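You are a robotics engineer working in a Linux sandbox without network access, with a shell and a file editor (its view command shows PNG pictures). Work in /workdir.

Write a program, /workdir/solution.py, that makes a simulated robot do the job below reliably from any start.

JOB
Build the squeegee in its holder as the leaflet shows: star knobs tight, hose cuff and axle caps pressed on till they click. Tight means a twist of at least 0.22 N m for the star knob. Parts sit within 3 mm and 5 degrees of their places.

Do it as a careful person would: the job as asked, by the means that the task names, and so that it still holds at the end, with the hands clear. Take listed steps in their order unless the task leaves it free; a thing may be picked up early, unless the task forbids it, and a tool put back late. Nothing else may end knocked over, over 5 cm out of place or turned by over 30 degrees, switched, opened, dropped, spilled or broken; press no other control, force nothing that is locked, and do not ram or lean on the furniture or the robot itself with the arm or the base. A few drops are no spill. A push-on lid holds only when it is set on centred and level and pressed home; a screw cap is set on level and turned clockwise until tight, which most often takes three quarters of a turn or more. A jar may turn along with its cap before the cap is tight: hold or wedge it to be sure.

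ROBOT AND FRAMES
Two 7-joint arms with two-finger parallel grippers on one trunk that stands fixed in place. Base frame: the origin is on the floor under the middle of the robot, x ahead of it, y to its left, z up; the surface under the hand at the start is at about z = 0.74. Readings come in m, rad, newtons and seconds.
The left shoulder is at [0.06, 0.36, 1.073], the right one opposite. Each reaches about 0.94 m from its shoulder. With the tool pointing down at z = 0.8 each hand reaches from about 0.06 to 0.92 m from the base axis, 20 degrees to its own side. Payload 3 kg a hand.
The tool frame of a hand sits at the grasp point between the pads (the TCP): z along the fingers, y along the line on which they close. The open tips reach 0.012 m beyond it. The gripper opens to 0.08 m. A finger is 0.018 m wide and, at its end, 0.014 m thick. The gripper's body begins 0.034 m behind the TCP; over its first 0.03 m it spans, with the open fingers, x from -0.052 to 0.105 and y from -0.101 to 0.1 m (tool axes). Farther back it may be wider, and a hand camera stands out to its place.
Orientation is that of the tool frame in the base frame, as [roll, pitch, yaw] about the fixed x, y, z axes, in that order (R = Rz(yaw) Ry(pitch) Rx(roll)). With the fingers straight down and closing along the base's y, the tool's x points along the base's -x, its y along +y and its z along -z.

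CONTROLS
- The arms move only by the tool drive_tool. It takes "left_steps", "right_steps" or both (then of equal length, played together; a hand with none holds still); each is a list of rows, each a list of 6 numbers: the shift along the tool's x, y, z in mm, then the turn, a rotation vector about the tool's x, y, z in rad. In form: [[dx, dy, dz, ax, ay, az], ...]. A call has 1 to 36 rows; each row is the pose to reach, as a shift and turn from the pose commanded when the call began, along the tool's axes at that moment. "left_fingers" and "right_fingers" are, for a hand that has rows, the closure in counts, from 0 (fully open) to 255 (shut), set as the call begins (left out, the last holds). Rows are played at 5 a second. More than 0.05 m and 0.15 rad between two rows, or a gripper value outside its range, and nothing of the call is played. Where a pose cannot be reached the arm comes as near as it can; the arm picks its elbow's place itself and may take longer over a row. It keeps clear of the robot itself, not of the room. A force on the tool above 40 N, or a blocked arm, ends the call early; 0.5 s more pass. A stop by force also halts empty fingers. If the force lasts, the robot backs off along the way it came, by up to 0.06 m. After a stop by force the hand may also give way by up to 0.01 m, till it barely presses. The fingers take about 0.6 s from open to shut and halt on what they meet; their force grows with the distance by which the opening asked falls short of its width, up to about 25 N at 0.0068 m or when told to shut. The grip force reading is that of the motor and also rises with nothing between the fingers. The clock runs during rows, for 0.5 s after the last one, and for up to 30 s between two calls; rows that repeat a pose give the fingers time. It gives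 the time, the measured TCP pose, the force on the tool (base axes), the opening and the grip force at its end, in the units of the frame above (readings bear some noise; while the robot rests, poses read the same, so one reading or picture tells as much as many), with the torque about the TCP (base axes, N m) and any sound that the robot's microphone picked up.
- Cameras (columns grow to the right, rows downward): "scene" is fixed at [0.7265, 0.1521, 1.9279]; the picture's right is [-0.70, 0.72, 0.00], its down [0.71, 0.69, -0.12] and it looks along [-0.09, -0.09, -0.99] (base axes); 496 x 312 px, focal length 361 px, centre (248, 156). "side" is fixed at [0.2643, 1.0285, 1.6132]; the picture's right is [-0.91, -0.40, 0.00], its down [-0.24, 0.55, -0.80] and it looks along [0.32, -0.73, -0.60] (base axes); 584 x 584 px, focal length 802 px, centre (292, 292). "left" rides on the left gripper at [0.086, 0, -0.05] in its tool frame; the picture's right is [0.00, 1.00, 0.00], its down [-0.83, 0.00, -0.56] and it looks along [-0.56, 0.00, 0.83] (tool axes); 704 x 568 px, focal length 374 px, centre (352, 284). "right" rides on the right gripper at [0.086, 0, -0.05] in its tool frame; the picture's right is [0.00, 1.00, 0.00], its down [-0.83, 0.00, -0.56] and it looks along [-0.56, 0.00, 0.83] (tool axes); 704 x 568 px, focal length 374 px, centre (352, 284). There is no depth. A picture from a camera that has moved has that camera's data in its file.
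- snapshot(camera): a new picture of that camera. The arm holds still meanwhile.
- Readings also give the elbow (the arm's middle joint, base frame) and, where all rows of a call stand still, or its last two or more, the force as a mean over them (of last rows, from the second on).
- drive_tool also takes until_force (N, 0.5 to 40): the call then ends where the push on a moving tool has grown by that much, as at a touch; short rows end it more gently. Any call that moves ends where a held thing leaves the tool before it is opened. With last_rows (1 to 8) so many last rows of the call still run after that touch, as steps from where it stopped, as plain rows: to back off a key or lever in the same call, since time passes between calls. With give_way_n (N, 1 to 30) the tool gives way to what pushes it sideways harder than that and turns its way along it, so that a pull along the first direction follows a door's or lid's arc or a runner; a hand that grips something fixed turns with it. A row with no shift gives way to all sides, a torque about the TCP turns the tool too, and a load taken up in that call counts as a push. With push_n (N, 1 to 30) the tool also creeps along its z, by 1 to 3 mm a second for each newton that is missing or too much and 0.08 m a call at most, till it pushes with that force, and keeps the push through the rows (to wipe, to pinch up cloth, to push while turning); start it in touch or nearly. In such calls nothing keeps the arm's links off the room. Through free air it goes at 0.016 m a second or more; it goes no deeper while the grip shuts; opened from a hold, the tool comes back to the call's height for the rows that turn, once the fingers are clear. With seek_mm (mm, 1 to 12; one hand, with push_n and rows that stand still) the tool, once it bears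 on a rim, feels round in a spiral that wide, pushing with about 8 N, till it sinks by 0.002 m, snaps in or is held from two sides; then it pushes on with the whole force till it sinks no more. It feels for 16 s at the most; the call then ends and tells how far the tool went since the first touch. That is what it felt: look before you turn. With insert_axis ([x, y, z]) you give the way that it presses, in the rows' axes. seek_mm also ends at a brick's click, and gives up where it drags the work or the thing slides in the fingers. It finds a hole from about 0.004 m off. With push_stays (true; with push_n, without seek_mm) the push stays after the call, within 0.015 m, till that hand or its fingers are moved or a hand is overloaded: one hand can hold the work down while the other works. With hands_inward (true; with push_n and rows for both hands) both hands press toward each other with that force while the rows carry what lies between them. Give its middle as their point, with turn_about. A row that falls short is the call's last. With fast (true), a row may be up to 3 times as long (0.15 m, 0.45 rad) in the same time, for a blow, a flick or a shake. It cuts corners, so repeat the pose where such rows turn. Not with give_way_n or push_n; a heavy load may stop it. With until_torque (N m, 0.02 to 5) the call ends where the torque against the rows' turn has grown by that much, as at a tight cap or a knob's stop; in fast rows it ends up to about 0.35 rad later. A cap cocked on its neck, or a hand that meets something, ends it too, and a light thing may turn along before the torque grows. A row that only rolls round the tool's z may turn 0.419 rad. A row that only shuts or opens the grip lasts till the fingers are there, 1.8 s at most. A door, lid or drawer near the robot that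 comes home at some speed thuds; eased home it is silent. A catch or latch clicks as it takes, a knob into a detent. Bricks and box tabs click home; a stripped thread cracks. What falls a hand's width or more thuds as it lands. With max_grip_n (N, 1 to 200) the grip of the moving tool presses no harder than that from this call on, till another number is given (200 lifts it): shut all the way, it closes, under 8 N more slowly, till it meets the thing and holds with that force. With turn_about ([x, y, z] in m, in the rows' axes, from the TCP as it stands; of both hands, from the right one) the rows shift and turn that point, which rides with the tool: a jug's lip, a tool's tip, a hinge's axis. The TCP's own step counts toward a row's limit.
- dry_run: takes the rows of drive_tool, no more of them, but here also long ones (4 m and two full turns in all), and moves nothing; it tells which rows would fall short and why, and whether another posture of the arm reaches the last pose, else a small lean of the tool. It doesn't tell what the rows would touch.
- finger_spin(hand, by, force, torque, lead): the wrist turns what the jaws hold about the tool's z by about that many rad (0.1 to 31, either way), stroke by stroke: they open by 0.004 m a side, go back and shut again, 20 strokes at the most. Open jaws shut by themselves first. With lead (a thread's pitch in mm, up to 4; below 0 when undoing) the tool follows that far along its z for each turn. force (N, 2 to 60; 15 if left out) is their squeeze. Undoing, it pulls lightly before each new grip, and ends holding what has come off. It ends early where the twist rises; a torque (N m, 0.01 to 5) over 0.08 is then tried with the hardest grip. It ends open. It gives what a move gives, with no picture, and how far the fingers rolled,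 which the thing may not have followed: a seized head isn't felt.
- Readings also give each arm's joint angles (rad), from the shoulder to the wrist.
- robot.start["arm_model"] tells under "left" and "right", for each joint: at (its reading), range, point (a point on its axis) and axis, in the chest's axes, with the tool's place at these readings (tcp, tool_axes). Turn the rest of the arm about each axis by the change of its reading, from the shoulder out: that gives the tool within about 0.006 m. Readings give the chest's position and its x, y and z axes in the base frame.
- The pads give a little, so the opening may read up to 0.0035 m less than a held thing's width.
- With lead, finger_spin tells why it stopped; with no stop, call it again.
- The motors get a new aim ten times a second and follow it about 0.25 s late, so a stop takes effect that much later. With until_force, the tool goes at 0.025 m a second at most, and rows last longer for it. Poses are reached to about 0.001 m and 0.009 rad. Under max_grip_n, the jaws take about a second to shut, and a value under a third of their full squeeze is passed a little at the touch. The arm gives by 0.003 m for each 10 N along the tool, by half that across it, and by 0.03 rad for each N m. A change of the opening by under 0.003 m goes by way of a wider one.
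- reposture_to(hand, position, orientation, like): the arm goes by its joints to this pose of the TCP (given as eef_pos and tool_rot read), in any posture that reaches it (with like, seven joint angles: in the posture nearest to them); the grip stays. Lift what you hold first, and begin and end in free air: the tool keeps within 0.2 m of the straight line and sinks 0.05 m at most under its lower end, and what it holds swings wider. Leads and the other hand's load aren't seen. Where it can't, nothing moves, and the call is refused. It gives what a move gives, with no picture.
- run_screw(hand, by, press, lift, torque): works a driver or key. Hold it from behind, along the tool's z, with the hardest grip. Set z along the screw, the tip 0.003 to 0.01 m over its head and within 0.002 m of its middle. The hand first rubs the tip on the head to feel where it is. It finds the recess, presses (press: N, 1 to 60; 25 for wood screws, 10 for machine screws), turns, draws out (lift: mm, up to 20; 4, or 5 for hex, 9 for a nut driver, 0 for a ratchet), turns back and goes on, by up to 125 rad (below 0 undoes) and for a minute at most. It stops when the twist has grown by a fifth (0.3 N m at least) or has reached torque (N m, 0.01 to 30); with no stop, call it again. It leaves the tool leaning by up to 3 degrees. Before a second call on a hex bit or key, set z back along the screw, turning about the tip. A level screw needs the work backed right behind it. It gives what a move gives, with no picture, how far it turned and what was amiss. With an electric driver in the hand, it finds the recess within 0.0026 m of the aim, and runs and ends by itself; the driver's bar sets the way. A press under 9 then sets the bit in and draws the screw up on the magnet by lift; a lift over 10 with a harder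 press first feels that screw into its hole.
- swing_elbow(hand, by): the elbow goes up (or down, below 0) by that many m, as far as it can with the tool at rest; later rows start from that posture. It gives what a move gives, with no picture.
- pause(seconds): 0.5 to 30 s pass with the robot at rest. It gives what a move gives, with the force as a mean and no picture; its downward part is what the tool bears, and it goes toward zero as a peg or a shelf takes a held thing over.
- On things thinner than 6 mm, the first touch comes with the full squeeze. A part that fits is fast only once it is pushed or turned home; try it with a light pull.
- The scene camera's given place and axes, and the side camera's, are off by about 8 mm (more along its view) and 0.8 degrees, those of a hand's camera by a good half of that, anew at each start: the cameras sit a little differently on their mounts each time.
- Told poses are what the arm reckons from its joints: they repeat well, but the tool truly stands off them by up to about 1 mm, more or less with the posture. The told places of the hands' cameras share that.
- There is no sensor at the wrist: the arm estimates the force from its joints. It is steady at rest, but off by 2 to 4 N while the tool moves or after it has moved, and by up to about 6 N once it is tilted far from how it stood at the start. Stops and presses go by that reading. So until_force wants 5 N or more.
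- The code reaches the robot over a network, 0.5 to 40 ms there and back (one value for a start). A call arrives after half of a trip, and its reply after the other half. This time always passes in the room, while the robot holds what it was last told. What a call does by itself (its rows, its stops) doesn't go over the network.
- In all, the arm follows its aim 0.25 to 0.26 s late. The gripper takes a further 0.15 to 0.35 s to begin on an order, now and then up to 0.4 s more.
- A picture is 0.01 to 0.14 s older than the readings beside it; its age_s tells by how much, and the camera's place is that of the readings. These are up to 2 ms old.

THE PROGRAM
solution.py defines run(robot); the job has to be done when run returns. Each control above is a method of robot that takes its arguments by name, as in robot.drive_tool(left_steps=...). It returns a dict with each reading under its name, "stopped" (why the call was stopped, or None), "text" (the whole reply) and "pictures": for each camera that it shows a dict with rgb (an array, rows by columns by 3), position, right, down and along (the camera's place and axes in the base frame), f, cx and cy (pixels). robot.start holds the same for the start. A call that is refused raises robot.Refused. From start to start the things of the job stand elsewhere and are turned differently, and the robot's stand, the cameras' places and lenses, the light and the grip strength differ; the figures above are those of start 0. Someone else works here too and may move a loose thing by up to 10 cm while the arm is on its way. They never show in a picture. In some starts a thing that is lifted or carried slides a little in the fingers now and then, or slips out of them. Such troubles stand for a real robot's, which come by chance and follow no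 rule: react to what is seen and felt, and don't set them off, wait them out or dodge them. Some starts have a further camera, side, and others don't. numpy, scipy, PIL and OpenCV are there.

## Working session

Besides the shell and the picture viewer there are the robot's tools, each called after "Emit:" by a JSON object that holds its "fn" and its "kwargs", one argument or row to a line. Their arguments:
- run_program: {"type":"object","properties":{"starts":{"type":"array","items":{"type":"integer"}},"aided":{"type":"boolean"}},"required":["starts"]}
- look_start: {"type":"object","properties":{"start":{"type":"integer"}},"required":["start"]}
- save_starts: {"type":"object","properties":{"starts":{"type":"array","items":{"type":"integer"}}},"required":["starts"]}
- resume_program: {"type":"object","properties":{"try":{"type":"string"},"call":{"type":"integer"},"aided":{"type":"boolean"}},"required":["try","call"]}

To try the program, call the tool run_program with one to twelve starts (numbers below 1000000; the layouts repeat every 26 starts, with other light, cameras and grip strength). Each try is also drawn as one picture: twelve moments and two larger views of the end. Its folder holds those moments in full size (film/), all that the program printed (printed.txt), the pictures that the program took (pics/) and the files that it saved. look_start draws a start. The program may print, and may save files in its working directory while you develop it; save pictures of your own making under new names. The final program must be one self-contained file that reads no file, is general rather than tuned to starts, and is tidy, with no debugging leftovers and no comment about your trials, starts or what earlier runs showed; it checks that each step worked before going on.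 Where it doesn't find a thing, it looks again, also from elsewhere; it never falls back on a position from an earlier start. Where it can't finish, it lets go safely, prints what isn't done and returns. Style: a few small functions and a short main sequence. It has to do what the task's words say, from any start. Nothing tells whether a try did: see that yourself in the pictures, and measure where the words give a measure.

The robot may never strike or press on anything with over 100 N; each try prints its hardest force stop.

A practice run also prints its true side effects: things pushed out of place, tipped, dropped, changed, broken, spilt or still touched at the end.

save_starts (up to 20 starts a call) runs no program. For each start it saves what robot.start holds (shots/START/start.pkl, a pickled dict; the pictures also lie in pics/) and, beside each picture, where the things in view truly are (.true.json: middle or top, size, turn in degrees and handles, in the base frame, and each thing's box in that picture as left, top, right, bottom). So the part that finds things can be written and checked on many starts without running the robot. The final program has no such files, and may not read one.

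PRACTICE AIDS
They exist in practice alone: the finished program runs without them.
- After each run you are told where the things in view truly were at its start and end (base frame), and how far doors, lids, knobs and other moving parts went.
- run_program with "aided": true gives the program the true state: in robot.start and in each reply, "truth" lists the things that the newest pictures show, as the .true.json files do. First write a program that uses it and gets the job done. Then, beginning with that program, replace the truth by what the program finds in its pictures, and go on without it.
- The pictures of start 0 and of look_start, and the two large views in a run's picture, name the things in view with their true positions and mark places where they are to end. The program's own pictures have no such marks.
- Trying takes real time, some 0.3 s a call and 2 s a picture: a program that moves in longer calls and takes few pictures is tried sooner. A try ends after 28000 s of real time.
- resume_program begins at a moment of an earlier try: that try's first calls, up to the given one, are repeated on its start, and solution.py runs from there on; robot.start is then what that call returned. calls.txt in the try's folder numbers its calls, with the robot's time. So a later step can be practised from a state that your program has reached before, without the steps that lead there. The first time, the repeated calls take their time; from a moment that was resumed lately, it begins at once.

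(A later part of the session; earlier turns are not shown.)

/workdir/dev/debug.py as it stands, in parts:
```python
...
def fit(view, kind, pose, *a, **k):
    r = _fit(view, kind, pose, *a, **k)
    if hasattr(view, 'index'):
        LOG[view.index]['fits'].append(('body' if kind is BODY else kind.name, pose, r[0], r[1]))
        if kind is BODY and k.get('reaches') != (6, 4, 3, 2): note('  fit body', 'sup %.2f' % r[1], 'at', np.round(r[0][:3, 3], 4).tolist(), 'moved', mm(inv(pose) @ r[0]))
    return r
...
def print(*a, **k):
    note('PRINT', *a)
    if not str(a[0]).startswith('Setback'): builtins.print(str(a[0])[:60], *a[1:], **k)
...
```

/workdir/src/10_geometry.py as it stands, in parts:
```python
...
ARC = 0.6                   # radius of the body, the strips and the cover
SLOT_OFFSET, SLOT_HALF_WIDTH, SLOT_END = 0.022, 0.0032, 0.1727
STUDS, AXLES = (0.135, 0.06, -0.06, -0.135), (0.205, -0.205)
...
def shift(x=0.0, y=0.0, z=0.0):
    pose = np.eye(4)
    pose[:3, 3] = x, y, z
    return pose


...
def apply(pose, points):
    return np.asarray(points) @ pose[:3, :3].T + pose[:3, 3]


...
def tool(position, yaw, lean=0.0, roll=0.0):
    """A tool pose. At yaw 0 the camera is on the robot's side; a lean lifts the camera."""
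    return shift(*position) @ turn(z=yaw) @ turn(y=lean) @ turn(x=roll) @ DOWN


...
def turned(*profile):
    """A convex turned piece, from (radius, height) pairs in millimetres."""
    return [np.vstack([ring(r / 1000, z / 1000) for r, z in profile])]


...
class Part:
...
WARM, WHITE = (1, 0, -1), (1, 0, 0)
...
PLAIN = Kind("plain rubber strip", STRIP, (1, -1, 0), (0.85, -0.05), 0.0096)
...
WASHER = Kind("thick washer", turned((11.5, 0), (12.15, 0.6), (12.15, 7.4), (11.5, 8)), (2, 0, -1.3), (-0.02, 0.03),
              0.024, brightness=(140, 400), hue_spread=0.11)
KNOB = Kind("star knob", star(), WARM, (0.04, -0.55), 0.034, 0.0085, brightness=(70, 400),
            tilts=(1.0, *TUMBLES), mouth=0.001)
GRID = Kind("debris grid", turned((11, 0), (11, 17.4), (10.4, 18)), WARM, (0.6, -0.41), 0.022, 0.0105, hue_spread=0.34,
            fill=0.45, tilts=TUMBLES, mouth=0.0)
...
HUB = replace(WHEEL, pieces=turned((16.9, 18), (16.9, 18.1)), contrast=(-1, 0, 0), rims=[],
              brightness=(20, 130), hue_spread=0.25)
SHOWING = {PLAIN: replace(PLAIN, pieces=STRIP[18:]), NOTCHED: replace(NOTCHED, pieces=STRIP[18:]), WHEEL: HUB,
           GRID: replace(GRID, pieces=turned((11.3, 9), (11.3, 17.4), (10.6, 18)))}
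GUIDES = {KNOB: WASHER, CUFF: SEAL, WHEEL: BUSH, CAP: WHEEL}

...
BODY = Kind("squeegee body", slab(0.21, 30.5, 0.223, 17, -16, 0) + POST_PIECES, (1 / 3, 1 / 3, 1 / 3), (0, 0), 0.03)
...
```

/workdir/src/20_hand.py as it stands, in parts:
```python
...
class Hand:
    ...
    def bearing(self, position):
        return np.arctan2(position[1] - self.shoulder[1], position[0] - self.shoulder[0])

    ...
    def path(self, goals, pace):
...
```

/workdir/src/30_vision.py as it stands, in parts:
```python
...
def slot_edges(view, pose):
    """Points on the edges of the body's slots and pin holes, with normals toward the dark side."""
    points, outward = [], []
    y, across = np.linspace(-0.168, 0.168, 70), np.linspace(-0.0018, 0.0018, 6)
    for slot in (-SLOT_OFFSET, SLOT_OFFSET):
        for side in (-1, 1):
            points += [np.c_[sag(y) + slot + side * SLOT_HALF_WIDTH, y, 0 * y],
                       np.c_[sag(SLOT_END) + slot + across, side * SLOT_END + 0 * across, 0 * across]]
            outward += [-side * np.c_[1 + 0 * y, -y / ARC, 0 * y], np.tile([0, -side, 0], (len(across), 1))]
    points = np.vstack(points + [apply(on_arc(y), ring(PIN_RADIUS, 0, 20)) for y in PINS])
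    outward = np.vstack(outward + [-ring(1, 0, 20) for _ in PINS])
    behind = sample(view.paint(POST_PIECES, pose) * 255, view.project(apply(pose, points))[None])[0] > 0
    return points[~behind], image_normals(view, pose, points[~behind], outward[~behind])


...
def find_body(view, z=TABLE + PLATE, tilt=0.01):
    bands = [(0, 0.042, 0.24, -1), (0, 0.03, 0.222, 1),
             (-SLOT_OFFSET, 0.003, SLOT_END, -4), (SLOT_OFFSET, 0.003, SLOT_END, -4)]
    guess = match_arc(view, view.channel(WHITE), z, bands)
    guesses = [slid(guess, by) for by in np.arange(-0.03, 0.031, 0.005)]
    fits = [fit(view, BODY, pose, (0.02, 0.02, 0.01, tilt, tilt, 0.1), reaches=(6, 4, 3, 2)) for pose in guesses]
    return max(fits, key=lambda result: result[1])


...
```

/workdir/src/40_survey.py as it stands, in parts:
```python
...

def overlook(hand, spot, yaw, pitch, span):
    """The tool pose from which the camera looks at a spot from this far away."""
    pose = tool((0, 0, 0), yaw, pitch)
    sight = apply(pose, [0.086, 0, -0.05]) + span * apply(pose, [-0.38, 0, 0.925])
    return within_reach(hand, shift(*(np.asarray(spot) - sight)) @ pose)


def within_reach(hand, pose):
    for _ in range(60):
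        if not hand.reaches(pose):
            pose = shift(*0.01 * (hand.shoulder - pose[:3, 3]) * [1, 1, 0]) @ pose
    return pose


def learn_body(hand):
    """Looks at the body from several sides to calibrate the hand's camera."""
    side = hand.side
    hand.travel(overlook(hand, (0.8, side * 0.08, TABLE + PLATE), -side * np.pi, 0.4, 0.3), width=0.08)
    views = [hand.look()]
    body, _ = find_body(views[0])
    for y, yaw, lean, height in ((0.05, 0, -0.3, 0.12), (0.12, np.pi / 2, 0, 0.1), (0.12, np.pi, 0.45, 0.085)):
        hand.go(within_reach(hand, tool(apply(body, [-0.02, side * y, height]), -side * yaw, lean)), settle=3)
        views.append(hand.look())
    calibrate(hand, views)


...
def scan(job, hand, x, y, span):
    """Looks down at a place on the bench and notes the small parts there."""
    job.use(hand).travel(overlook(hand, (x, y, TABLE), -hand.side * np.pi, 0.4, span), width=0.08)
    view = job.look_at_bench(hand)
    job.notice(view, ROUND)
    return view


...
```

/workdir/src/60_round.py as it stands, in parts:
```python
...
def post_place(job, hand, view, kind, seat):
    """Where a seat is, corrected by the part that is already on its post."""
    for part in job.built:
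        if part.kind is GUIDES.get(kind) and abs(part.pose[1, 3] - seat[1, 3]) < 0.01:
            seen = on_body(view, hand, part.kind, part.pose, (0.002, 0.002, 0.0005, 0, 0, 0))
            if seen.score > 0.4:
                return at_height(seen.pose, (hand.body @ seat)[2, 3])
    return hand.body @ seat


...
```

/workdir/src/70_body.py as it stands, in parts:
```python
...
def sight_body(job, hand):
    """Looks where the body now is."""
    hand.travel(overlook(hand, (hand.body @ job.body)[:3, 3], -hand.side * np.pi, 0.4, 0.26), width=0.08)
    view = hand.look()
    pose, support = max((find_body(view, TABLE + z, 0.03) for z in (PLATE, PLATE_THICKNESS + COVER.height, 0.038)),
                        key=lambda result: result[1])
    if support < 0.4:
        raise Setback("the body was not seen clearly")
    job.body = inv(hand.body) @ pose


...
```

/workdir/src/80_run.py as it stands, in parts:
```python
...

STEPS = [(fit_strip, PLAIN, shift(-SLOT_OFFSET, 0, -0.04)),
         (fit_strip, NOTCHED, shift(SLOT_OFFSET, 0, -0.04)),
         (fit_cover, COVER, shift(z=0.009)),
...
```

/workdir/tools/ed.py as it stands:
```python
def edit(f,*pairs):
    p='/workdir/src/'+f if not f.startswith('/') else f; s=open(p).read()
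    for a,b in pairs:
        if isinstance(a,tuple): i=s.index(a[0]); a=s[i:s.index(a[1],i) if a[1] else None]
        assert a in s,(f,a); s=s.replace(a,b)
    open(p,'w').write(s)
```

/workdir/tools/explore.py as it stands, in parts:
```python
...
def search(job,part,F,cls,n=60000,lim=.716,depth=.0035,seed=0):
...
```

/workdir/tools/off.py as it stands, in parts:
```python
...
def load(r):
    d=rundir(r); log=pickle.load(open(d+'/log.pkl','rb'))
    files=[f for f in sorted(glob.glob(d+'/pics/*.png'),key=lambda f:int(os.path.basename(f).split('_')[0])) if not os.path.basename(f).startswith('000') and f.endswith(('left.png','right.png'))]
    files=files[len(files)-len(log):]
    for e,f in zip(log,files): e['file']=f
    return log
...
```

View /tmp/a.png

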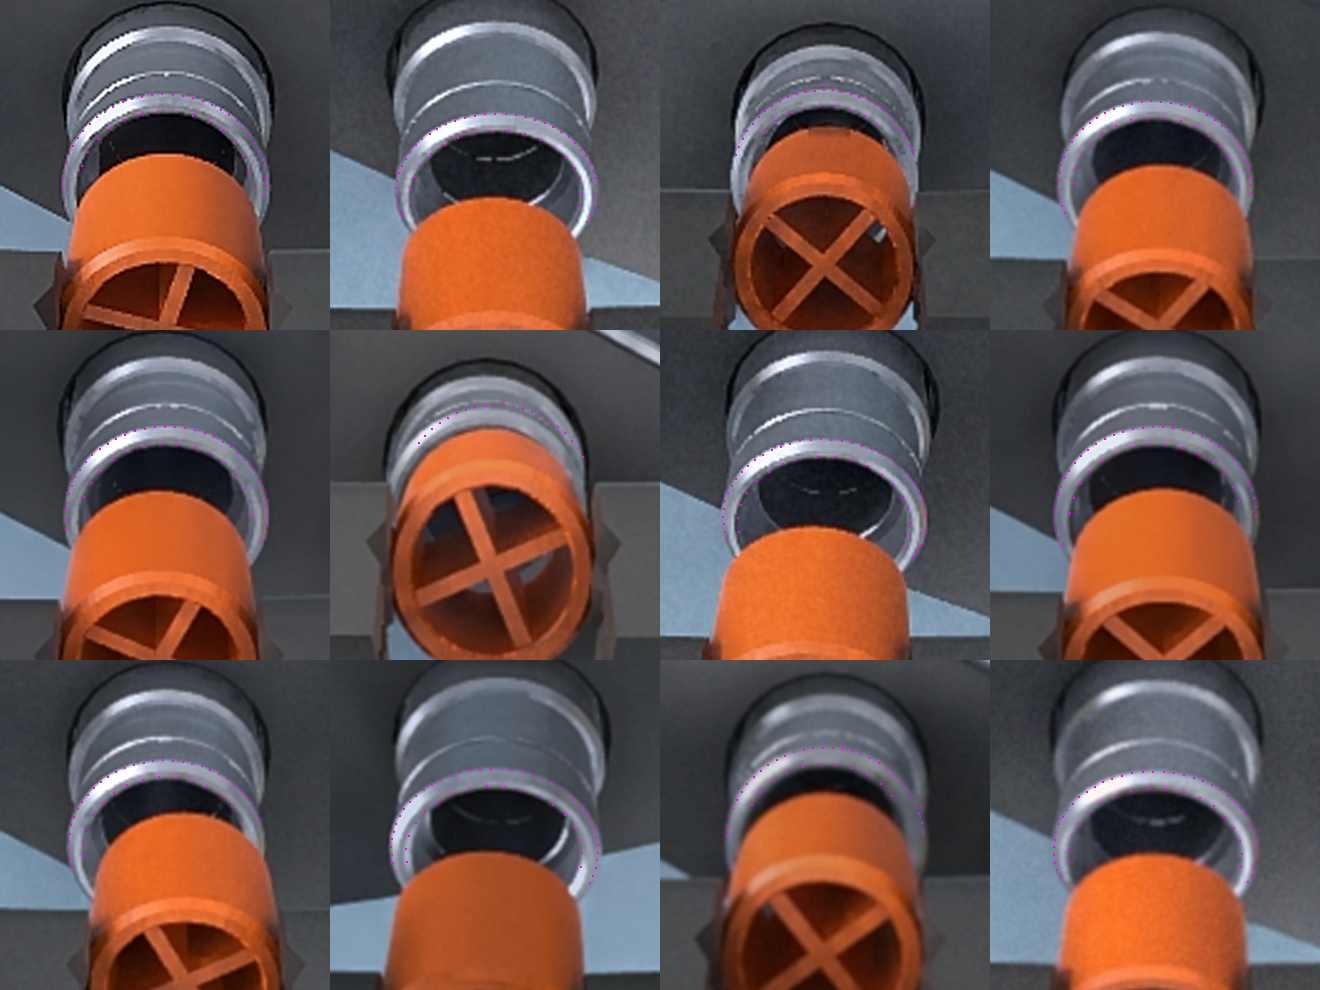

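```bash
cd /workdir && python3 - <<'E'
import re,glob,collections,numpy as np
np.set_printoptions(precision=2,suppress=True,linewidth=200)
D=collections.defaultdict(list)
for f in glob.glob('runs/026_start*/trace.txt'):
    for l in open(f):
        m=re.search(r'ONBODY (\S+) (.*?) ([\d.]+) (\[.*\])',l)
        if m and float(m[3])>.4: D[m[1],m[2]].append(eval(m[4])[:5])
        m=re.search(r'SIGHT (\[.*\])',l)
        if m and abs(eval(m[1])[0])<10: D['sight',''].append(eval(m[1])[:5])
for k,v in D.items(): print(k,len(v),np.median(v,0),np.std(v,0))
E
grep -h 'fit body' runs/026_start{51,54,59,63,69}/trace.txt | cut -c1-130; python3 - <<'E'
import json,glob,pickle
import numpy as np
for s in (2,7,11,17,25):
    t=json.load(open(sorted(glob.glob(f'/workdir/shots/{s}/pics/*.true.json'))[0])); t=t if isinstance(t,list) else t.get('things',t)
    print(s,[x['centre'] for x in t if 'cover' in x['name']])
E
```

```text
('sight', '') 14 [-0.4  -0.9  -0.15  4.9   0.5 ] [ 0.31  1.69  0.43 11.59  2.92]
('is_seated', 'plain rubber strip') 12 [ -0.9   -0.65  -1.5  -11.5    7.85] [ 0.28  0.73  0.74 10.05  3.33]
('is_seated', 'notched rubber strip') 12 [  0.3   -0.6   -1.7  -10.3   -0.35] [0.6  0.87 0.62 9.01 9.15]
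('is_seated', 'clamp cover') 12 [ 0.1   0.55  1.7   5.05 -3.6 ] [ 0.38  1.66  0.29  3.25 11.16]
('is_seated', 'thick washer') 48 [ 0.15 -0.2   1.2  -0.5   1.9 ] [0.59 0.39 0.59 1.7  2.06]
('is_seated', 'debris grid') 16 [ 0.15  0.3   1.75 -2.7   4.3 ] [0.77 0.62 2.77 3.84 6.19]
('is_seated', 'neck seal') 14 [-0.4 -0.3  1.5 -0.8  0.3] [0.34 0.67 4.02 2.27 2.25]
('bring', 'neck seal') 12 [-1.   -0.55  0.3   0.    0.  ] [0.69 0.7  0.13 0.   0.  ]
('bring', 'thick washer') 36 [-0.55 -0.8   0.5   0.    0.  ] [0.7  0.6  0.22 0.   0.  ]
('is_seated', 'star knob') 36 [ 0.   -0.4   0.75 -1.95 -5.45] [0.51 0.4  0.42 5.91 6.38]
('is_seated', 'flanged bush') 20 [-0.75 -0.55 -0.15 -3.15  0.3 ] [0.57 0.8  0.77 3.18 1.98]
('bring', 'flanged bush') 20 [-0.7  -0.15  0.    0.    0.  ] [0.58 0.92 0.15 0.   0.  ]
('is_seated', 'bumper wheel') 20 [-0.4  -0.3   0.25  4.4  -3.15] [0.65 0.79 0.33 6.59 3.39]
('bring', 'bumper wheel') 19 [-1.6 -0.2  0.   0.   0. ] [0.73 0.5  0.19 0.   0.  ]
[141 c62 v17 249]   fit body sup 0.58 at [0.806, 0.0011, 0.7904] moved [0.5, 1.6, -2.2, -0.7, -0.0, 1.0]
[148 c68 v18 258]   fit body sup 0.06 at [0.8063, 0.0013, 0.8185] moved [0.5, -0.1, -1.5, 3.0, -2.4, -14.6]
[148 c68 v18 258]   fit body sup 0.05 at [0.8053, 0.0018, 0.8207] moved [-0.5, 0.2, 0.7, 28.7, 2.4, 12.2]
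[148 c68 v18 258]   fit body sup 0.05 at [0.8057, 0.0018, 0.8202] moved [-0.2, 0.2, 0.2, 13.2, 1.1, 7.2]
[148 c68 v18 258]   fit body sup 0.08 at [0.8058, 0.0012, 0.8197] moved [0.1, -0.3, -0.3, 17.4, -3.0, -12.9]
[148 c68 v18 258]   fit body sup 0.06 at [0.8073, 0.0012, 0.8202] moved [1.5, 0.0, 0.2, -59.2, -2.7, 1.3]
[148 c68 v18 258]   fit body sup 0.05 at [0.8072, 0.0012, 0.8198] moved [1.5, -0.0, -0.2, -17.3, -5.0, -5.9]
[148 c68 v18 258]   fit body sup 0.08 at [0.8072, 0.0016, 0.8216] moved [1.4, 0.3, 1.6, -90.7, -0.4, 37.9]
[148 c68 v18 258]   fit body sup 0.14 at [0.8071, 0.0015, 0.8205] moved [1.3, 0.1, 0.5, -56.5, -2.3, 22.6]
[148 c68 v18 258]   fit body sup 0.24 at [0.8065, 0.0021, 0.8199] moved [0.7, 0.6, -0.1, -77.3, -5.2, 29.6]
[148 c68 v18 258]   fit body sup 0.38 at [0.8062, 0.0029, 0.8201] moved [0.4, 1.4, 0.1, -36.3, -9.5, 16.5]
[148 c68 v18 258]   fit body sup 0.56 at [0.8058, 0.001, 0.8206] moved [0.1, -0.5, 0.6, 2.2, -24.0, -0.4]
[148 c68 v18 258]   fit body sup 0.43 at [0.8058, 0.0022, 0.8196] moved [0.1, 0.7, -0.4, -37.8, 6.1, -21.4]
[148 c68 v18 258]   fit body sup 0.24 at [0.8052, 0.0039, 0.8198] moved [-0.4, 2.5, -0.2, -70.5, -2.2, -31.5]
[148 c68 v18 258]   fit body sup 0.12 at [0.8048, 0.0013, 0.8194] moved [-1.0, -0.1, -0.6, -87.1, -3.8, -20.2]
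[148 c68 v18 258]   fit body sup 0.07 at [0.8043, 0.0013, 0.8212] moved [-1.5, 0.0, 1.2, 10.6, 0.9, 6.0]
[148 c68 v18 258]   fit body sup 0.05 at [0.8047, 0.0013, 0.8193] moved [-1.1, -0.0, -0.8, -37.0, 2.0, -3.3]
[148 c68 v18 258]   fit body sup 0.05 at [0.8047, 0.0013, 0.8196] moved [-1.1, 0.0, -0.4, -33.1, 3.3, 13.7]
[148 c68 v18 258]   fit body sup 0.05 at [0.8052, 0.0019, 0.8194] moved [-0.5, 0.5, -0.6, -22.4, 4.8, 10.0]
[148 c68 v18 258]   fit body sup 0.04 at [0.8061, 0.0014, 0.8201] moved [0.3, -0.2, 0.1, 12.1, 0.0, -18.1]
[148 c68 v18 258]   fit body sup 0.03 at [0.8053, 0.0009, 0.8219] moved [-0.6, -0.5, 1.8, -70.8, -3.3, -20.2]
[148 c68 v18 258]   fit body sup 0.03 at [0.8059, 0.0015, 0.8186] moved [0.2, 0.0, -1.5, 15.7, 1.4, 4.6]
[152 c70 v19 264]   fit body sup 0.06 at [0.7099, 0.0388, 0.8199] moved [0.2, -0.0, -1.4, 14.9, -4.6, -12.5]
[152 c70 v19 264]   fit body sup 0.05 at [0.7098, 0.0383, 0.8209] moved [0.3, -0.6, -0.4, 17.3, -6.1, 7.9]
[152 c70 v19 264]   fit body sup 0.09 at [0.7105, 0.0389, 0.8212] moved [0.8, 0.3, -0.1, -11.2, 2.5, 2.1]
[152 c70 v19 264]   fit body sup 0.07 at [0.7101, 0.0385, 0.8221] moved [0.5, -0.3, 0.9, 10.6, -2.5, -12.3]
[152 c70 v19 264]   fit body sup 0.05 at [0.7108, 0.0385, 0.8201] moved [1.2, -0.1, -1.2, 14.6, -2.1, -25.9]
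[152 c70 v19 264]   fit body sup 0.07 at [0.7107, 0.0388, 0.8223] moved [1.1, 0.1, 1.0, -34.6, -0.5, 10.9]
[152 c70 v19 264]   fit body sup 0.11 at [0.7101, 0.039, 0.8232] moved [0.4, 0.2, 2.0, -159.3, -5.1, 40.1]
[152 c70 v19 264]   fit body sup 0.15 at [0.7107, 0.0389, 0.8213] moved [1.0, 0.1, -0.0, -20.3, -1.6, 25.1]
[152 c70 v19 264]   fit body sup 0.20 at [0.7102, 0.0381, 0.8213] moved [0.6, -0.8, -0.0, 20.0, -4.3, 14.0]
[152 c70 v19 264]   fit body sup 0.43 at [0.7099, 0.04, 0.8208] moved [0.1, 1.1, -0.5, -28.5, -9.7, 19.2]
[152 c70 v19 264]   fit body sup 0.58 at [0.7095, 0.0392, 0.8215] moved [-0.2, 0.3, 0.2, 3.2, -26.2, -1.0]
[152 c70 v19 264]   fit body sup 0.41 at [0.7093, 0.0409, 0.8195] moved [-0.5, 2.0, -1.8, -72.9, 6.7, -12.1]
[152 c70 v19 264]   fit body sup 0.30 at [0.7091, 0.0402, 0.8201] moved [-0.5, 1.3, -1.2, -89.8, -1.0, -31.6]
[152 c70 v19 264]   fit body sup 0.12 at [0.7086, 0.0388, 0.8212] moved [-1.0, -0.1, -0.1, -41.9, -1.5, -17.6]
[152 c70 v19 264]   fit body sup 0.07 at [0.7083, 0.0389, 0.8212] moved [-1.4, 0.0, -0.1, -31.3, 3.5, 7.3]
[152 c70 v19 264]   fit body sup 0.07 at [0.7082, 0.0386, 0.821] moved [-1.5, -0.2, -0.3, -10.6, 5.2, 23.3]
[152 c70 v19 264]   fit body sup 0.05 at [0.7086, 0.039, 0.8223] moved [-1.0, 0.2, 1.0, 7.6, 2.2, 0.0]
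[152 c70 v19 264]   fit body sup 0.06 at [0.7091, 0.0395, 0.8212] moved [-0.5, 0.7, -0.1, -32.5, 3.7, 2.7]
[152 c70 v19 264]   fit body sup 0.06 at [0.7088, 0.0387, 0.8219] moved [-0.9, -0.1, 0.6, 14.2, -0.4, -3.4]
[152 c70 v19 264]   fit body sup 0.06 at [0.7096, 0.0388, 0.822] moved [-0.1, -0.1, 0.7, -28.3, -1.4, -19.8]
[152 c70 v19 264]   fit body sup 0.03 at [0.7094, 0.0389, 0.8199] moved [-0.3, 0.0, -1.4, 21.5, 1.3, 9.4]
[224 c98 v23 353]   fit body sup 0.54 at [0.7104, 0.0386, 0.7636] moved [0.6, 1.7, -1.2, -0.9, -0.4, 0.2]
[232 c104 v24 366]   fit body sup 0.02 at [0.7102, 0.0387, 0.821] moved [0.1, -0.0, 0.0, -13.0, 0.2, -3.0]
[232 c104 v24 366]   fit body sup 0.06 at [0.7101, 0.0387, 0.8196] moved [-0.1, -0.1, -1.4, 27.7, -1.3, -14.7]
[232 c104 v24 366]   fit body sup 0.08 at [0.71, 0.0392, 0.8209] moved [-0.2, 0.4, -0.0, -16.2, 4.4, 1.0]
[232 c104 v24 366]   fit body sup 0.07 at [0.7099, 0.0386, 0.8209] moved [-0.2, -0.2, -0.0, 19.1, -1.9, -1.5]
[232 c104 v24 366]   fit body sup 0.09 at [0.7108, 0.0386, 0.8205] moved [0.7, 0.0, -0.4, -24.8, -4.5, -10.4]
[232 c104 v24 366]   fit body sup 0.06 at [0.7101, 0.0388, 0.8204] moved [-0.1, -0.0, -0.5, -21.3, -1.4, 0.7]
[232 c104 v24 366]   fit body sup 0.10 at [0.7113, 0.0387, 0.8239] moved [1.1, 0.2, 3.0, -81.4, -3.5, 22.3]
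[232 c104 v24 366]   fit body sup 0.07 at [0.7118, 0.0385, 0.8231] moved [1.6, 0.1, 2.2, -79.2, -2.6, -1.5]
[232 c104 v24 366]   fit body sup 0.25 at [0.7116, 0.0389, 0.8213] moved [1.4, 0.3, 0.3, -75.1, -9.7, 31.6]
[232 c104 v24 366]   fit body sup 0.25 at [0.7118, 0.0405, 0.821] moved [1.5, 1.9, 0.0, -37.1, -9.7, 9.6]
[232 c104 v24 366]   fit body sup 0.62 at [0.7112, 0.0391, 0.8212] moved [1.0, 0.5, 0.2, 1.8, -27.6, 3.3]
[232 c104 v24 366]   fit body sup 0.54 at [0.711, 0.0377, 0.8214] moved [0.9, -1.0, 0.5, 4.0, -17.1, -21.3]
[232 c104 v24 366]   fit body sup 0.36 at [0.711, 0.0411, 0.8193] moved [0.8, 2.4, -1.7, -83.2, -5.0, -38.4]
[232 c104 v24 366]   fit body sup 0.17 at [0.7102, 0.0386, 0.8202] moved [0.1, -0.1, -0.7, -141.8, -5.3, -23.7]
[232 c104 v24 366]   fit body sup 0.05 at [0.7096, 0.0387, 0.8212] moved [-0.5, -0.0, 0.2, -11.8, 0.8, -3.2]
[232 c104 v24 366]   fit body sup 0.06 at [0.7097, 0.0387, 0.8214] moved [-0.4, -0.0, 0.5, -2.3, 0.1, -4.8]
[232 c104 v24 366]   fit body sup 0.05 at [0.7095, 0.0387, 0.8218] moved [-0.6, -0.0, 0.9, -1.4, -0.2, -10.9]
[232 c104 v24 366]   fit body sup 0.05 at [0.7099, 0.0387, 0.8202] moved [-0.3, 0.0, -0.8, 2.6, 1.0, 7.5]
[232 c104 v24 366]   fit body sup 0.08 at [0.7094, 0.0385, 0.8205] moved [-0.7, -0.1, -0.4, 13.4, 3.3, 3.6]
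[232 c104 v24 366]   fit body sup 0.09 at [0.7101, 0.0392, 0.8209] moved [-0.0, 0.4, -0.1, -4.1, -1.4, -11.5]
[232 c104 v24 366]   fit body sup 0.04 at [0.7096, 0.0386, 0.8209] moved [-0.5, -0.0, -0.1, -1.0, 0.6, -1.8]
[236 c106 v25 374]   fit body sup 0.04 at [0.8055, -0.0005, 0.8212] moved [-0.1, -0.0, -0.6, 13.1, -1.5, -5.3]
[236 c106 v25 374]   fit body sup 0.06 at [0.8056, -0.0004, 0.8221] moved [0.0, 0.1, 0.3, 0.8, 0.7, 10.4]
[236 c106 v25 374]   fit body sup 0.08 at [0.8061, -0.0002, 0.8216] moved [0.4, 0.4, -0.2, -16.6, 2.8, 3.6]
[236 c106 v25 374]   fit body sup 0.11 at [0.8062, -0.0006, 0.8216] moved [0.6, 0.1, -0.2, -3.5, -0.9, -16.3]
[236 c106 v25 374]   fit body sup 0.06 at [0.806, -0.0002, 0.8214] moved [0.4, 0.3, -0.4, -3.1, 1.4, -0.1]
[236 c106 v25 374]   fit body sup 0.07 at [0.8069, -0.0007, 0.8216] moved [1.3, -0.1, -0.2, -12.4, -4.6, -9.6]
[236 c106 v25 374]   fit body sup 0.12 at [0.8065, -0.0003, 0.8232] moved [0.9, 0.3, 1.4, -163.4, -5.0, 41.9]
[236 c106 v25 374]   fit body sup 0.11 at [0.8066, -0.0005, 0.8221] moved [1.0, 0.1, 0.3, -19.9, -4.6, 20.3]
[236 c106 v25 374]   fit body sup 0.32 at [0.8061, 0.0003, 0.8215] moved [0.5, 0.8, -0.3, -69.7, -6.2, 34.2]
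[236 c106 v25 374]   fit body sup 0.37 at [0.806, 0.001, 0.8219] moved [0.3, 1.5, 0.1, -33.0, 0.8, 17.1]
[236 c106 v25 374]   fit body sup 0.53 at [0.8055, -0.0008, 0.8226] moved [-0.1, -0.3, 0.8, 1.3, -13.8, 0.6]
[236 c106 v25 374]   fit body sup 0.42 at [0.8053, 0.0, 0.8214] moved [-0.3, 0.5, -0.4, -50.2, 5.9, -13.9]
[236 c106 v25 374]   fit body sup 0.23 at [0.8048, -0.0004, 0.8225] moved [-0.8, 0.1, 0.7, 6.4, 1.4, -6.1]
[236 c106 v25 374]   fit body sup 0.08 at [0.8043, -0.0006, 0.8215] moved [-1.3, 0.0, -0.3, -23.8, 2.0, 6.8]
[236 c106 v25 374]   fit body sup 0.07 at [0.8043, -0.0006, 0.8221] moved [-1.3, 0.0, 0.4, 28.5, 2.2, 15.5]
[236 c106 v25 374]   fit body sup 0.04 at [0.8048, -0.0006, 0.8212] moved [-0.8, -0.0, -0.6, -17.0, 2.6, -4.3]
[236 c106 v25 374]   fit body sup 0.04 at [0.8042, -0.0007, 0.8226] moved [-1.4, 0.0, 0.8, -26.5, 3.1, 11.8]
[236 c106 v25 374]   fit body sup 0.10 at [0.8053, -0.0002, 0.8215] moved [-0.3, 0.3, -0.2, -11.5, 0.9, 8.1]
[236 c106 v25 374]   fit body sup 0.04 at [0.8058, -0.0005, 0.8215] moved [0.2, -0.1, -0.3, -3.7, -0.5, -12.8]
[236 c106 v25 374]   fit body sup 0.05 at [0.8058, -0.0005, 0.822] moved [0.2, -0.0, 0.3, 3.2, -1.3, -15.6]
[236 c106 v25 374]   fit body sup 0.04 at [0.8057, -0.0002, 0.8212] moved [0.1, 0.2, -0.6, 11.7, 0.3, 8.8]
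[293 c127 v29 448]   fit body sup 0.68 at [0.8055, -0.0004, 0.7926] moved [-0.0, 0.1, -0.0, -0.0, -0.0, 0.1]
[325 c142 v33 497]   fit body sup 0.13 at [0.8056, -0.0004, 0.7927] moved [0.1, 0.1, 0.1, 0.0, -0.0, -0.1]
[119 c46 v18 249]   fit body sup 0.74 at [0.8052, 0.0499, 0.792] moved [-0.1, 0.6, 0.0, -0.0, -0.0, -1.3]
[153 c61 v22 307]   fit body sup 0.24 at [0.8054, 0.0498, 0.7918] moved [0.1, 0.5, -0.2, -0.0, -0.0, -0.7]
[148 c60 v19 280]   fit body sup 0.62 at [0.8049, -0.0008, 0.7916] moved [0.0, -0.1, -0.0, -0.0, 0.0, -0.1]
[182 c75 v23 328]   fit body sup 0.37 at [0.8043, -0.0007, 0.7916] moved [-0.5, -0.0, 0.0, 0.0, 0.0, 2.1]
[106 c39 v16 229]   fit body sup 0.61 at [0.8044, 0.0489, 0.7907] moved [-0.7, -0.7, -0.8, -1.6, -1.7, 0.4]
[114 c45 v17 239]   fit body sup 0.12 at [0.8042, 0.0491, 0.8203] moved [0.1, 0.0, -0.2, -0.5, -2.3, 1.4]
[114 c45 v17 239]   fit body sup 0.05 at [0.8031, 0.0495, 0.8215] moved [-1.1, -0.0, 1.0, 37.6, -5.3, 8.8]
[114 c45 v17 239]   fit body sup 0.11 at [0.8036, 0.0493, 0.8214] moved [-0.5, -0.0, 1.0, 17.8, -0.8, -6.3]
[114 c45 v17 239]   fit body sup 0.07 at [0.8031, 0.0493, 0.8221] moved [-1.0, -0.1, 1.7, 23.6, -0.9, -7.8]
[114 c45 v17 239]   fit body sup 0.11 at [0.8032, 0.0494, 0.8215] moved [-1.0, 0.1, 1.0, -11.6, -2.9, 19.9]
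[114 c45 v17 239]   fit body sup 0.04 at [0.8037, 0.0493, 0.8215] moved [-0.4, 0.0, 1.1, 3.0, -1.8, 4.8]
[114 c45 v17 239]   fit body sup 0.02 at [0.803, 0.0493, 0.8212] moved [-1.1, 0.0, 0.7, 8.9, 1.8, 8.1]
[114 c45 v17 239]   fit body sup 0.05 at [0.8033, 0.0492, 0.8214] moved [-0.8, -0.0, 0.9, -4.7, 1.5, -14.9]
[114 c45 v17 239]   fit body sup 0.17 at [0.8031, 0.0493, 0.8222] moved [-1.1, 0.0, 1.8, 21.5, 2.1, 8.0]
[114 c45 v17 239]   fit body sup 0.44 at [0.8032, 0.0492, 0.8222] moved [-0.9, 0.1, 1.7, -52.8, 10.3, 9.8]
[114 c45 v17 239]   fit body sup 0.51 at [0.8038, 0.0491, 0.8205] moved [-0.3, -0.0, 0.1, -29.7, -9.2, -7.5]
[114 c45 v17 239]   fit body sup 0.46 at [0.8043, 0.0491, 0.8206] moved [0.1, -0.1, 0.1, 6.1, 24.1, -18.3]
[114 c45 v17 239]   fit body sup 0.28 at [0.8037, 0.049, 0.8213] moved [-0.5, -0.1, 0.9, 34.2, 1.5, -26.5]
[114 c45 v17 239]   fit body sup 0.17 at [0.8036, 0.049, 0.8225] moved [-0.6, -0.1, 2.1, 10.8, -8.6, -42.7]
[114 c45 v17 239]   fit body sup 0.10 at [0.8032, 0.0489, 0.8215] moved [-0.9, -0.1, 1.1, -78.0, -2.4, -48.8]
[114 c45 v17 239]   fit body sup 0.06 at [0.8038, 0.0491, 0.8217] moved [-0.3, -0.0, 1.3, -4.2, -0.9, -7.6]
[114 c45 v17 239]   fit body sup 0.04 at [0.8041, 0.0492, 0.8207] moved [-0.0, -0.0, 0.2, 1.2, 1.0, -2.4]
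[114 c45 v17 240]   fit body sup 0.07 at [0.8041, 0.0491, 0.8217] moved [-0.0, -0.0, 1.2, -6.4, 4.1, -8.5]
[114 c45 v17 240]   fit body sup 0.08 at [0.8049, 0.0495, 0.8219] moved [0.9, 0.1, 1.5, -78.1, -3.3, 41.2]
[114 c45 v17 240]   fit body sup 0.06 at [0.8049, 0.0494, 0.8207] moved [0.8, 0.0, 0.2, -0.8, -0.5, 7.5]
[114 c45 v17 240]   fit body sup 0.10 at [0.8051, 0.0494, 0.8219] moved [1.0, -0.0, 1.5, 16.7, 2.8, -8.6]
[117 c47 v18 245]   fit body sup 0.10 at [0.7088, 0.0097, 0.8211] moved [0.1, -0.0, -0.1, -11.0, 1.2, 5.2]
[117 c47 v18 245]   fit body sup 0.09 at [0.7082, 0.0098, 0.8216] moved [-0.6, -0.0, 0.4, 11.8, -0.4, -22.6]
[117 c47 v18 245]   fit body sup 0.06 at [0.7083, 0.0098, 0.8218] moved [-0.5, -0.0, 0.6, 21.2, -4.4, -7.5]
[117 c47 v18 245]   fit body sup 0.06 at [0.7074, 0.01, 0.8222] moved [-1.3, -0.0, 1.0, 7.9, -2.2, 2.8]
[117 c47 v18 245]   fit body sup 0.08 at [0.7072, 0.0099, 0.8233] moved [-1.5, -0.0, 2.1, 5.5, -2.9, -0.6]
[117 c47 v18 245]   fit body sup 0.05 at [0.7075, 0.0099, 0.8243] moved [-1.2, 0.0, 3.2, 2.8, -2.0, 16.2]
[117 c47 v18 245]   fit body sup 0.13 at [0.7076, 0.0098, 0.8232] moved [-1.1, 0.0, 2.0, 22.6, 0.2, 9.5]
[117 c47 v18 245]   fit body sup 0.06 at [0.7076, 0.0098, 0.8223] moved [-1.2, 0.0, 1.2, 29.4, -0.1, -0.9]
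[117 c47 v18 245]   fit body sup 0.39 at [0.7077, 0.0099, 0.8226] moved [-1.1, 0.1, 1.5, -48.4, -3.0, 32.9]
[117 c47 v18 245]   fit body sup 0.34 at [0.708, 0.0098, 0.8211] moved [-0.8, 0.1, -0.0, 15.9, -20.8, 18.4]
[117 c47 v18 245]   fit body sup 0.46 at [0.7081, 0.0097, 0.8216] moved [-0.6, -0.0, 0.4, -7.2, -12.6, -4.3]
[117 c47 v18 245]   fit body sup 0.49 at [0.7087, 0.0097, 0.8214] moved [-0.1, -0.1, 0.3, 21.7, 23.8, -20.2]
[117 c47 v18 245]   fit body sup 0.14 at [0.7087, 0.0097, 0.8217] moved [-0.1, -0.0, 0.6, 41.6, -12.3, -12.6]
[117 c47 v18 245]   fit body sup 0.17 at [0.7084, 0.0097, 0.8232] moved [-0.3, -0.0, 2.0, -71.3, 0.6, -15.3]
[117 c47 v18 245]   fit body sup 0.11 at [0.7078, 0.0095, 0.8228] moved [-1.0, -0.1, 1.7, -80.9, -7.7, -37.4]
[117 c47 v18 245]   fit body sup 0.05 at [0.709, 0.0098, 0.8223] moved [0.2, 0.0, 1.1, 21.2, -0.8, 6.2]
[117 c47 v18 245]   fit body sup 0.09 at [0.7091, 0.0099, 0.8218] moved [0.4, 0.0, 0.7, -21.1, -0.0, 9.4]
[117 c47 v18 245]   fit body sup 0.06 at [0.7087, 0.0098, 0.8205] moved [-0.0, 0.0, -0.7, -1.3, -1.9, 3.0]
[117 c47 v18 245]   fit body sup 0.07 at [0.7088, 0.0098, 0.8232] moved [0.0, 0.0, 2.0, -37.1, 3.7, 1.6]
[117 c47 v18 245]   fit body sup 0.04 at [0.7087, 0.0097, 0.8213] moved [-0.1, 0.0, 0.2, 7.5, 0.1, 2.2]
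[117 c47 v18 245]   fit body sup 0.03 at [0.7087, 0.0097, 0.8213] moved [-0.0, -0.0, 0.1, -1.5, 0.4, -0.5]
[201 c81 v24 356]   fit body sup 0.57 at [0.7098, 0.0096, 0.7635] moved [-0.7, -0.7, -1.3, -0.0, 0.2, 0.3]
[209 c87 v25 372]   fit body sup 0.12 at [0.7096, 0.0094, 0.8208] moved [0.3, 0.0, 0.4, -3.4, 1.0, 16.6]
[209 c87 v25 372]   fit body sup 0.07 at [0.7084, 0.0097, 0.8199] moved [-0.9, -0.0, -0.5, -7.3, -0.3, -1.9]
[209 c87 v25 372]   fit body sup 0.09 at [0.7086, 0.0096, 0.8213] moved [-0.7, -0.1, 0.9, 1.2, -2.5, -15.8]
[209 c87 v25 372]   fit body sup 0.03 at [0.7077, 0.0097, 0.8209] moved [-1.6, -0.0, 0.4, -0.7, 1.1, -1.5]
[209 c87 v25 372]   fit body sup 0.06 at [0.7077, 0.0097, 0.821] moved [-1.6, -0.0, 0.6, 1.9, 1.5, 4.2]
[209 c87 v25 372]   fit body sup 0.08 at [0.7078, 0.0096, 0.8231] moved [-1.5, -0.0, 2.6, -4.5, -4.8, 9.2]
[209 c87 v25 372]   fit body sup 0.12 at [0.7079, 0.0096, 0.8227] moved [-1.3, 0.0, 2.3, -3.1, -3.8, 13.6]
[209 c87 v25 372]   fit body sup 0.08 at [0.7077, 0.0096, 0.8219] moved [-1.6, 0.0, 1.5, 8.8, 3.6, 7.0]
[209 c87 v25 372]   fit body sup 0.14 at [0.7076, 0.0095, 0.8209] moved [-1.7, 0.0, 0.5, -11.7, 2.9, 12.5]
[209 c87 v25 372]   fit body sup 0.27 at [0.7077, 0.0095, 0.8217] moved [-1.6, -0.0, 1.3, -3.9, -3.1, -0.9]
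[209 c87 v25 372]   fit body sup 0.51 at [0.7084, 0.0094, 0.8214] moved [-0.9, -0.0, 1.0, -4.5, -12.7, -4.0]
[209 c87 v25 372]   fit body sup 0.61 at [0.7085, 0.0094, 0.8213] moved [-0.7, -0.1, 0.8, 5.8, -9.4, -28.1]
[209 c87 v25 372]   fit body sup 0.16 at [0.7092, 0.0094, 0.8205] moved [-0.1, -0.1, 0.1, 70.4, -4.7, -15.5]
[209 c87 v25 372]   fit body sup 0.15 at [0.7083, 0.0092, 0.8216] moved [-1.0, -0.1, 1.1, -13.8, -3.9, -39.7]
[209 c87 v25 372]   fit body sup 0.07 at [0.7092, 0.0093, 0.8214] moved [-0.1, -0.1, 1.0, -7.7, 6.3, -28.4]
[209 c87 v25 372]   fit body sup 0.07 at [0.7088, 0.0094, 0.8191] moved [-0.5, 0.0, -1.4, -12.8, -2.3, 10.9]
[209 c87 v25 372]   fit body sup 0.08 at [0.7084, 0.0093, 0.8192] moved [-0.9, -0.0, -1.3, -4.7, 2.8, -6.4]
[209 c87 v25 373]   fit body sup 0.06 at [0.7093, 0.0095, 0.8214] moved [0.0, -0.0, 0.9, 21.1, 0.1, -5.4]
[209 c87 v25 373]   fit body sup 0.06 at [0.709, 0.0095, 0.8199] moved [-0.3, 0.1, -0.5, -35.0, -0.5, 21.3]
[209 c87 v25 373]   fit body sup 0.13 at [0.7089, 0.0093, 0.8216] moved [-0.4, -0.0, 1.1, -6.1, 2.4, -2.7]
[209 c87 v25 373]   fit body sup 0.14 at [0.7094, 0.0095, 0.8205] moved [0.1, -0.1, 0.0, 19.1, -1.1, -14.5]
[213 c89 v26 378]   fit body sup 0.08 at [0.8046, 0.0496, 0.8209] moved [0.1, 0.0, 0.2, 11.2, -0.0, 1.0]
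[213 c89 v26 378]   fit body sup 0.05 at [0.8044, 0.0497, 0.8215] moved [-0.1, -0.0, 0.8, -0.1, -2.3, -4.8]
[213 c89 v26 379]   fit body sup 0.08 at [0.8045, 0.0496, 0.8212] moved [0.0, -0.0, 0.5, 14.8, -0.9, -4.9]
[213 c89 v26 379]   fit body sup 0.03 at [0.8038, 0.0498, 0.8206] moved [-0.7, 0.0, -0.1, -4.8, 0.5, 9.5]
[213 c89 v26 379]   fit body sup 0.09 at [0.8044, 0.0497, 0.8209] moved [-0.1, -0.0, 0.2, -12.0, 1.3, -0.8]
[213 c89 v26 379]   fit body sup 0.12 at [0.8038, 0.0498, 0.8211] moved [-0.7, 0.0, 0.4, 25.2, 0.5, 5.4]
[213 c89 v26 379]   fit body sup 0.07 at [0.804, 0.0497, 0.8218] moved [-0.6, 0.0, 1.2, 13.1, 1.4, 2.6]
[213 c89 v26 379]   fit body sup 0.06 at [0.8037, 0.0497, 0.8215] moved [-0.8, -0.0, 0.8, 0.4, 2.1, -0.4]
[213 c89 v26 379]   fit body sup 0.43 at [0.8037, 0.0498, 0.8217] moved [-0.8, 0.1, 1.0, -41.4, -5.6, 36.6]
[213 c89 v26 379]   fit body sup 0.29 at [0.8034, 0.0497, 0.8208] moved [-1.1, 0.0, 0.1, 8.8, 7.3, -0.4]
[213 c89 v26 379]   fit body sup 0.62 at [0.8045, 0.0498, 0.8202] moved [-0.0, 0.1, -0.5, 1.0, -12.0, 0.4]
[213 c89 v26 379]   fit body sup 0.50 at [0.8041, 0.0495, 0.8218] moved [-0.4, -0.1, 1.1, 0.9, 24.9, -29.3]
[213 c89 v26 379]   fit body sup 0.14 at [0.805, 0.0497, 0.8227] moved [0.4, 0.0, 2.0, -42.0, -7.5, 9.8]
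[213 c89 v26 379]   fit body sup 0.18 at [0.8048, 0.0498, 0.8245] moved [0.3, 0.1, 3.8, -118.4, -9.2, -7.0]
[213 c89 v26 379]   fit body sup 0.09 at [0.8051, 0.0497, 0.8216] moved [0.6, 0.0, 0.9, 5.8, -1.5, -0.1]
[213 c89 v26 379]   fit body sup 0.10 at [0.8041, 0.0495, 0.82] moved [-0.5, -0.0, -0.7, 9.7, 0.5, -7.7]
[213 c89 v26 379]   fit body sup 0.09 at [0.8052, 0.0498, 0.8208] moved [0.7, 0.0, 0.1, 20.7, -1.2, 3.2]
[213 c89 v26 379]   fit body sup 0.08 at [0.8041, 0.0495, 0.8209] moved [-0.4, -0.0, 0.2, -17.8, 2.8, -6.8]
[213 c89 v26 379]   fit body sup 0.15 at [0.8048, 0.0497, 0.8195] moved [0.3, 0.0, -1.2, -14.2, -2.1, 20.5]
[213 c89 v26 379]   fit body sup 0.11 at [0.8048, 0.0497, 0.8208] moved [0.3, 0.0, 0.2, -8.4, -2.0, 0.7]
[213 c89 v26 379]   fit body sup 0.07 at [0.8046, 0.0497, 0.8222] moved [0.1, 0.0, 1.6, -9.8, 1.1, 2.4]
[256 c108 v30 440]   fit body sup 0.67 at [0.8047, 0.0496, 0.7913] moved [-0.5, 0.0, -0.3, 0.0, 0.0, -0.2]
[291 c123 v34 497]   fit body sup 0.25 at [0.8056, 0.0495, 0.7913] moved [0.5, -0.1, -0.2, 0.0, 0.0, 3.3]
[148 c59 v19 261]   fit body sup 0.61 at [0.8054, 0.1502, 0.7913] moved [0.2, -0.3, -0.0, 0.0, -0.0, 3.5]
[196 c80 v25 327]   fit body sup 0.43 at [0.8066, 0.1502, 0.7913] moved [1.4, -0.2, -0.0, 0.0, 0.0, 3.3]
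2 [[0.732, 0.05, 0.744]]
7 [[0.72, 0.0, 0.744]]
11 [[0.72, 0.05, 0.744]]
17 [[0.74, 0.144, 0.744]]
25 [[0.72, 0.0, 0.744]]
```

```bash
cd /workdir && python3 - <<'E'
import sys; sys.path.insert(0,'tools')
from ed import edit
edit('10_geometry.py',
 ("SLOT_OFFSET, SLOT_HALF_WIDTH, SLOT_END = 0.022, 0.0032, 0.1727","SLOTS, SLOT_HALF_WIDTH, SLOT_END = (-0.0213, 0.0227), 0.0032, 0.1727"),
 ("SHOWING = {PLAIN","NECK = replace(HUB, name=\"neck\", pieces=turned((13.6, 45.8), (12.6, 47)), contrast=WHITE,\n               rims=[(0, 0, 0.0466, 0.0115)], brightness=(40, 400), fill=0.2)\nSHOWING = {PLAIN"),
 ("GUIDES = {KNOB: WASHER, ","GUIDES = {KNOB: WASHER, GRID: NECK, "))
edit('30_vision.py',("for slot in (-SLOT_OFFSET, SLOT_OFFSET):","for slot in SLOTS:"),
 ("""(0, 0.03, 0.222, 1),
             (-SLOT_OFFSET, 0.003, SLOT_END, -4), (SLOT_OFFSET, 0.003, SLOT_END, -4)]""","(0, 0.03, 0.222, 1), *((slot, 0.003, SLOT_END, -4) for slot in SLOTS)]"))
edit('80_run.py',("shift(-SLOT_OFFSET, 0","shift(SLOTS[0], 0"),("shift(SLOT_OFFSET, 0","shift(SLOTS[1], 0"))
edit('60_round.py',("    for part in job.built:\n        if part.kind is GUIDES","    for part in (Part(NECK, np.eye(4)), *job.built):\n        if part.kind is GUIDES"),
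 ("corrected by the part that is already on its post","corrected by the neck or by the part that is already on its post"))
edit('40_survey.py',(("def overlook(","def within_reach"),'''def overlook(hand, spot, span):
    """The tool pose from which the camera looks down at a spot from this far away."""
    pose = tool((0, 0, 0), hand.side * (max(hand.side * hand.bearing(spot) - 0.15, 0) - np.pi), 0.4)
    sight = apply(pose, [0.086, 0, -0.05]) + span * apply(pose, [-0.38, 0, 0.925])
    return within_reach(hand, shift(*(np.asarray(spot) - sight)) @ pose)


'''),(", -side * np.pi, 0.4, 0.3)",", 0.3)"),(", -hand.side * np.pi, 0.4, span)",", span)"))
edit('70_body.py',(", -hand.side * np.pi, 0.4, 0.26)",", 0.26)"))
edit('/workdir/dev/debug.py',("if kind is BODY and k.get('reaches') != (6, 4, 3, 2):","if kind is BODY and k.get('reaches') != (6, 4, 3, 2) and a[0][3] != 0.05:"))
E
grep -n SLOT_OFFSET src/*.py tools/*.py | head -5
cat > tools/tr.sh <<'E'
#!/bin/bash
# tr.sh RUNDIR fromcall tocall : compact trace
awk -v a=$2 -v b=$3 '{c=substr($2,2)+0} c>=a && c<=b' $1/trace.txt | sed -E -e "s/\{[^}]*\}//" -e 's/stopped in row ([0-9]+).*the force on the tool changed.*/TOUCH\1/' -e 's/\| stopped in row [0-9]+ \([a-z ]*\)//' -e 's/ T \[[^]]*\]//' -e 's/stops so far[^|]*\|?//' -e 's/, / /g' -e 's/^\[[0-9]+ (c[0-9]+ v-?[0-9]+) [0-9]+\]/\1/' | cut -c1-${W:-200}
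E
grep -n 'PRINT' runs/026_start81/trace.txt | cut -c1-200
```

```text
114:[180 c81 v22 297] PRINT Setback: the left hand was stopped: stopped in row 2 (left hand): the force on the tool passed its limit at 40 N (the readings are from after the stop); the commanded pose 
135:[217 c99 v24 340] PRINT Setback: the fingers struck something by the axle cap.
945:[1701 c782 v94 3394] PRINT The squeegee is built.
946:[1701 c782 v94 3394] PRINT real s 3394 cpu 93
```

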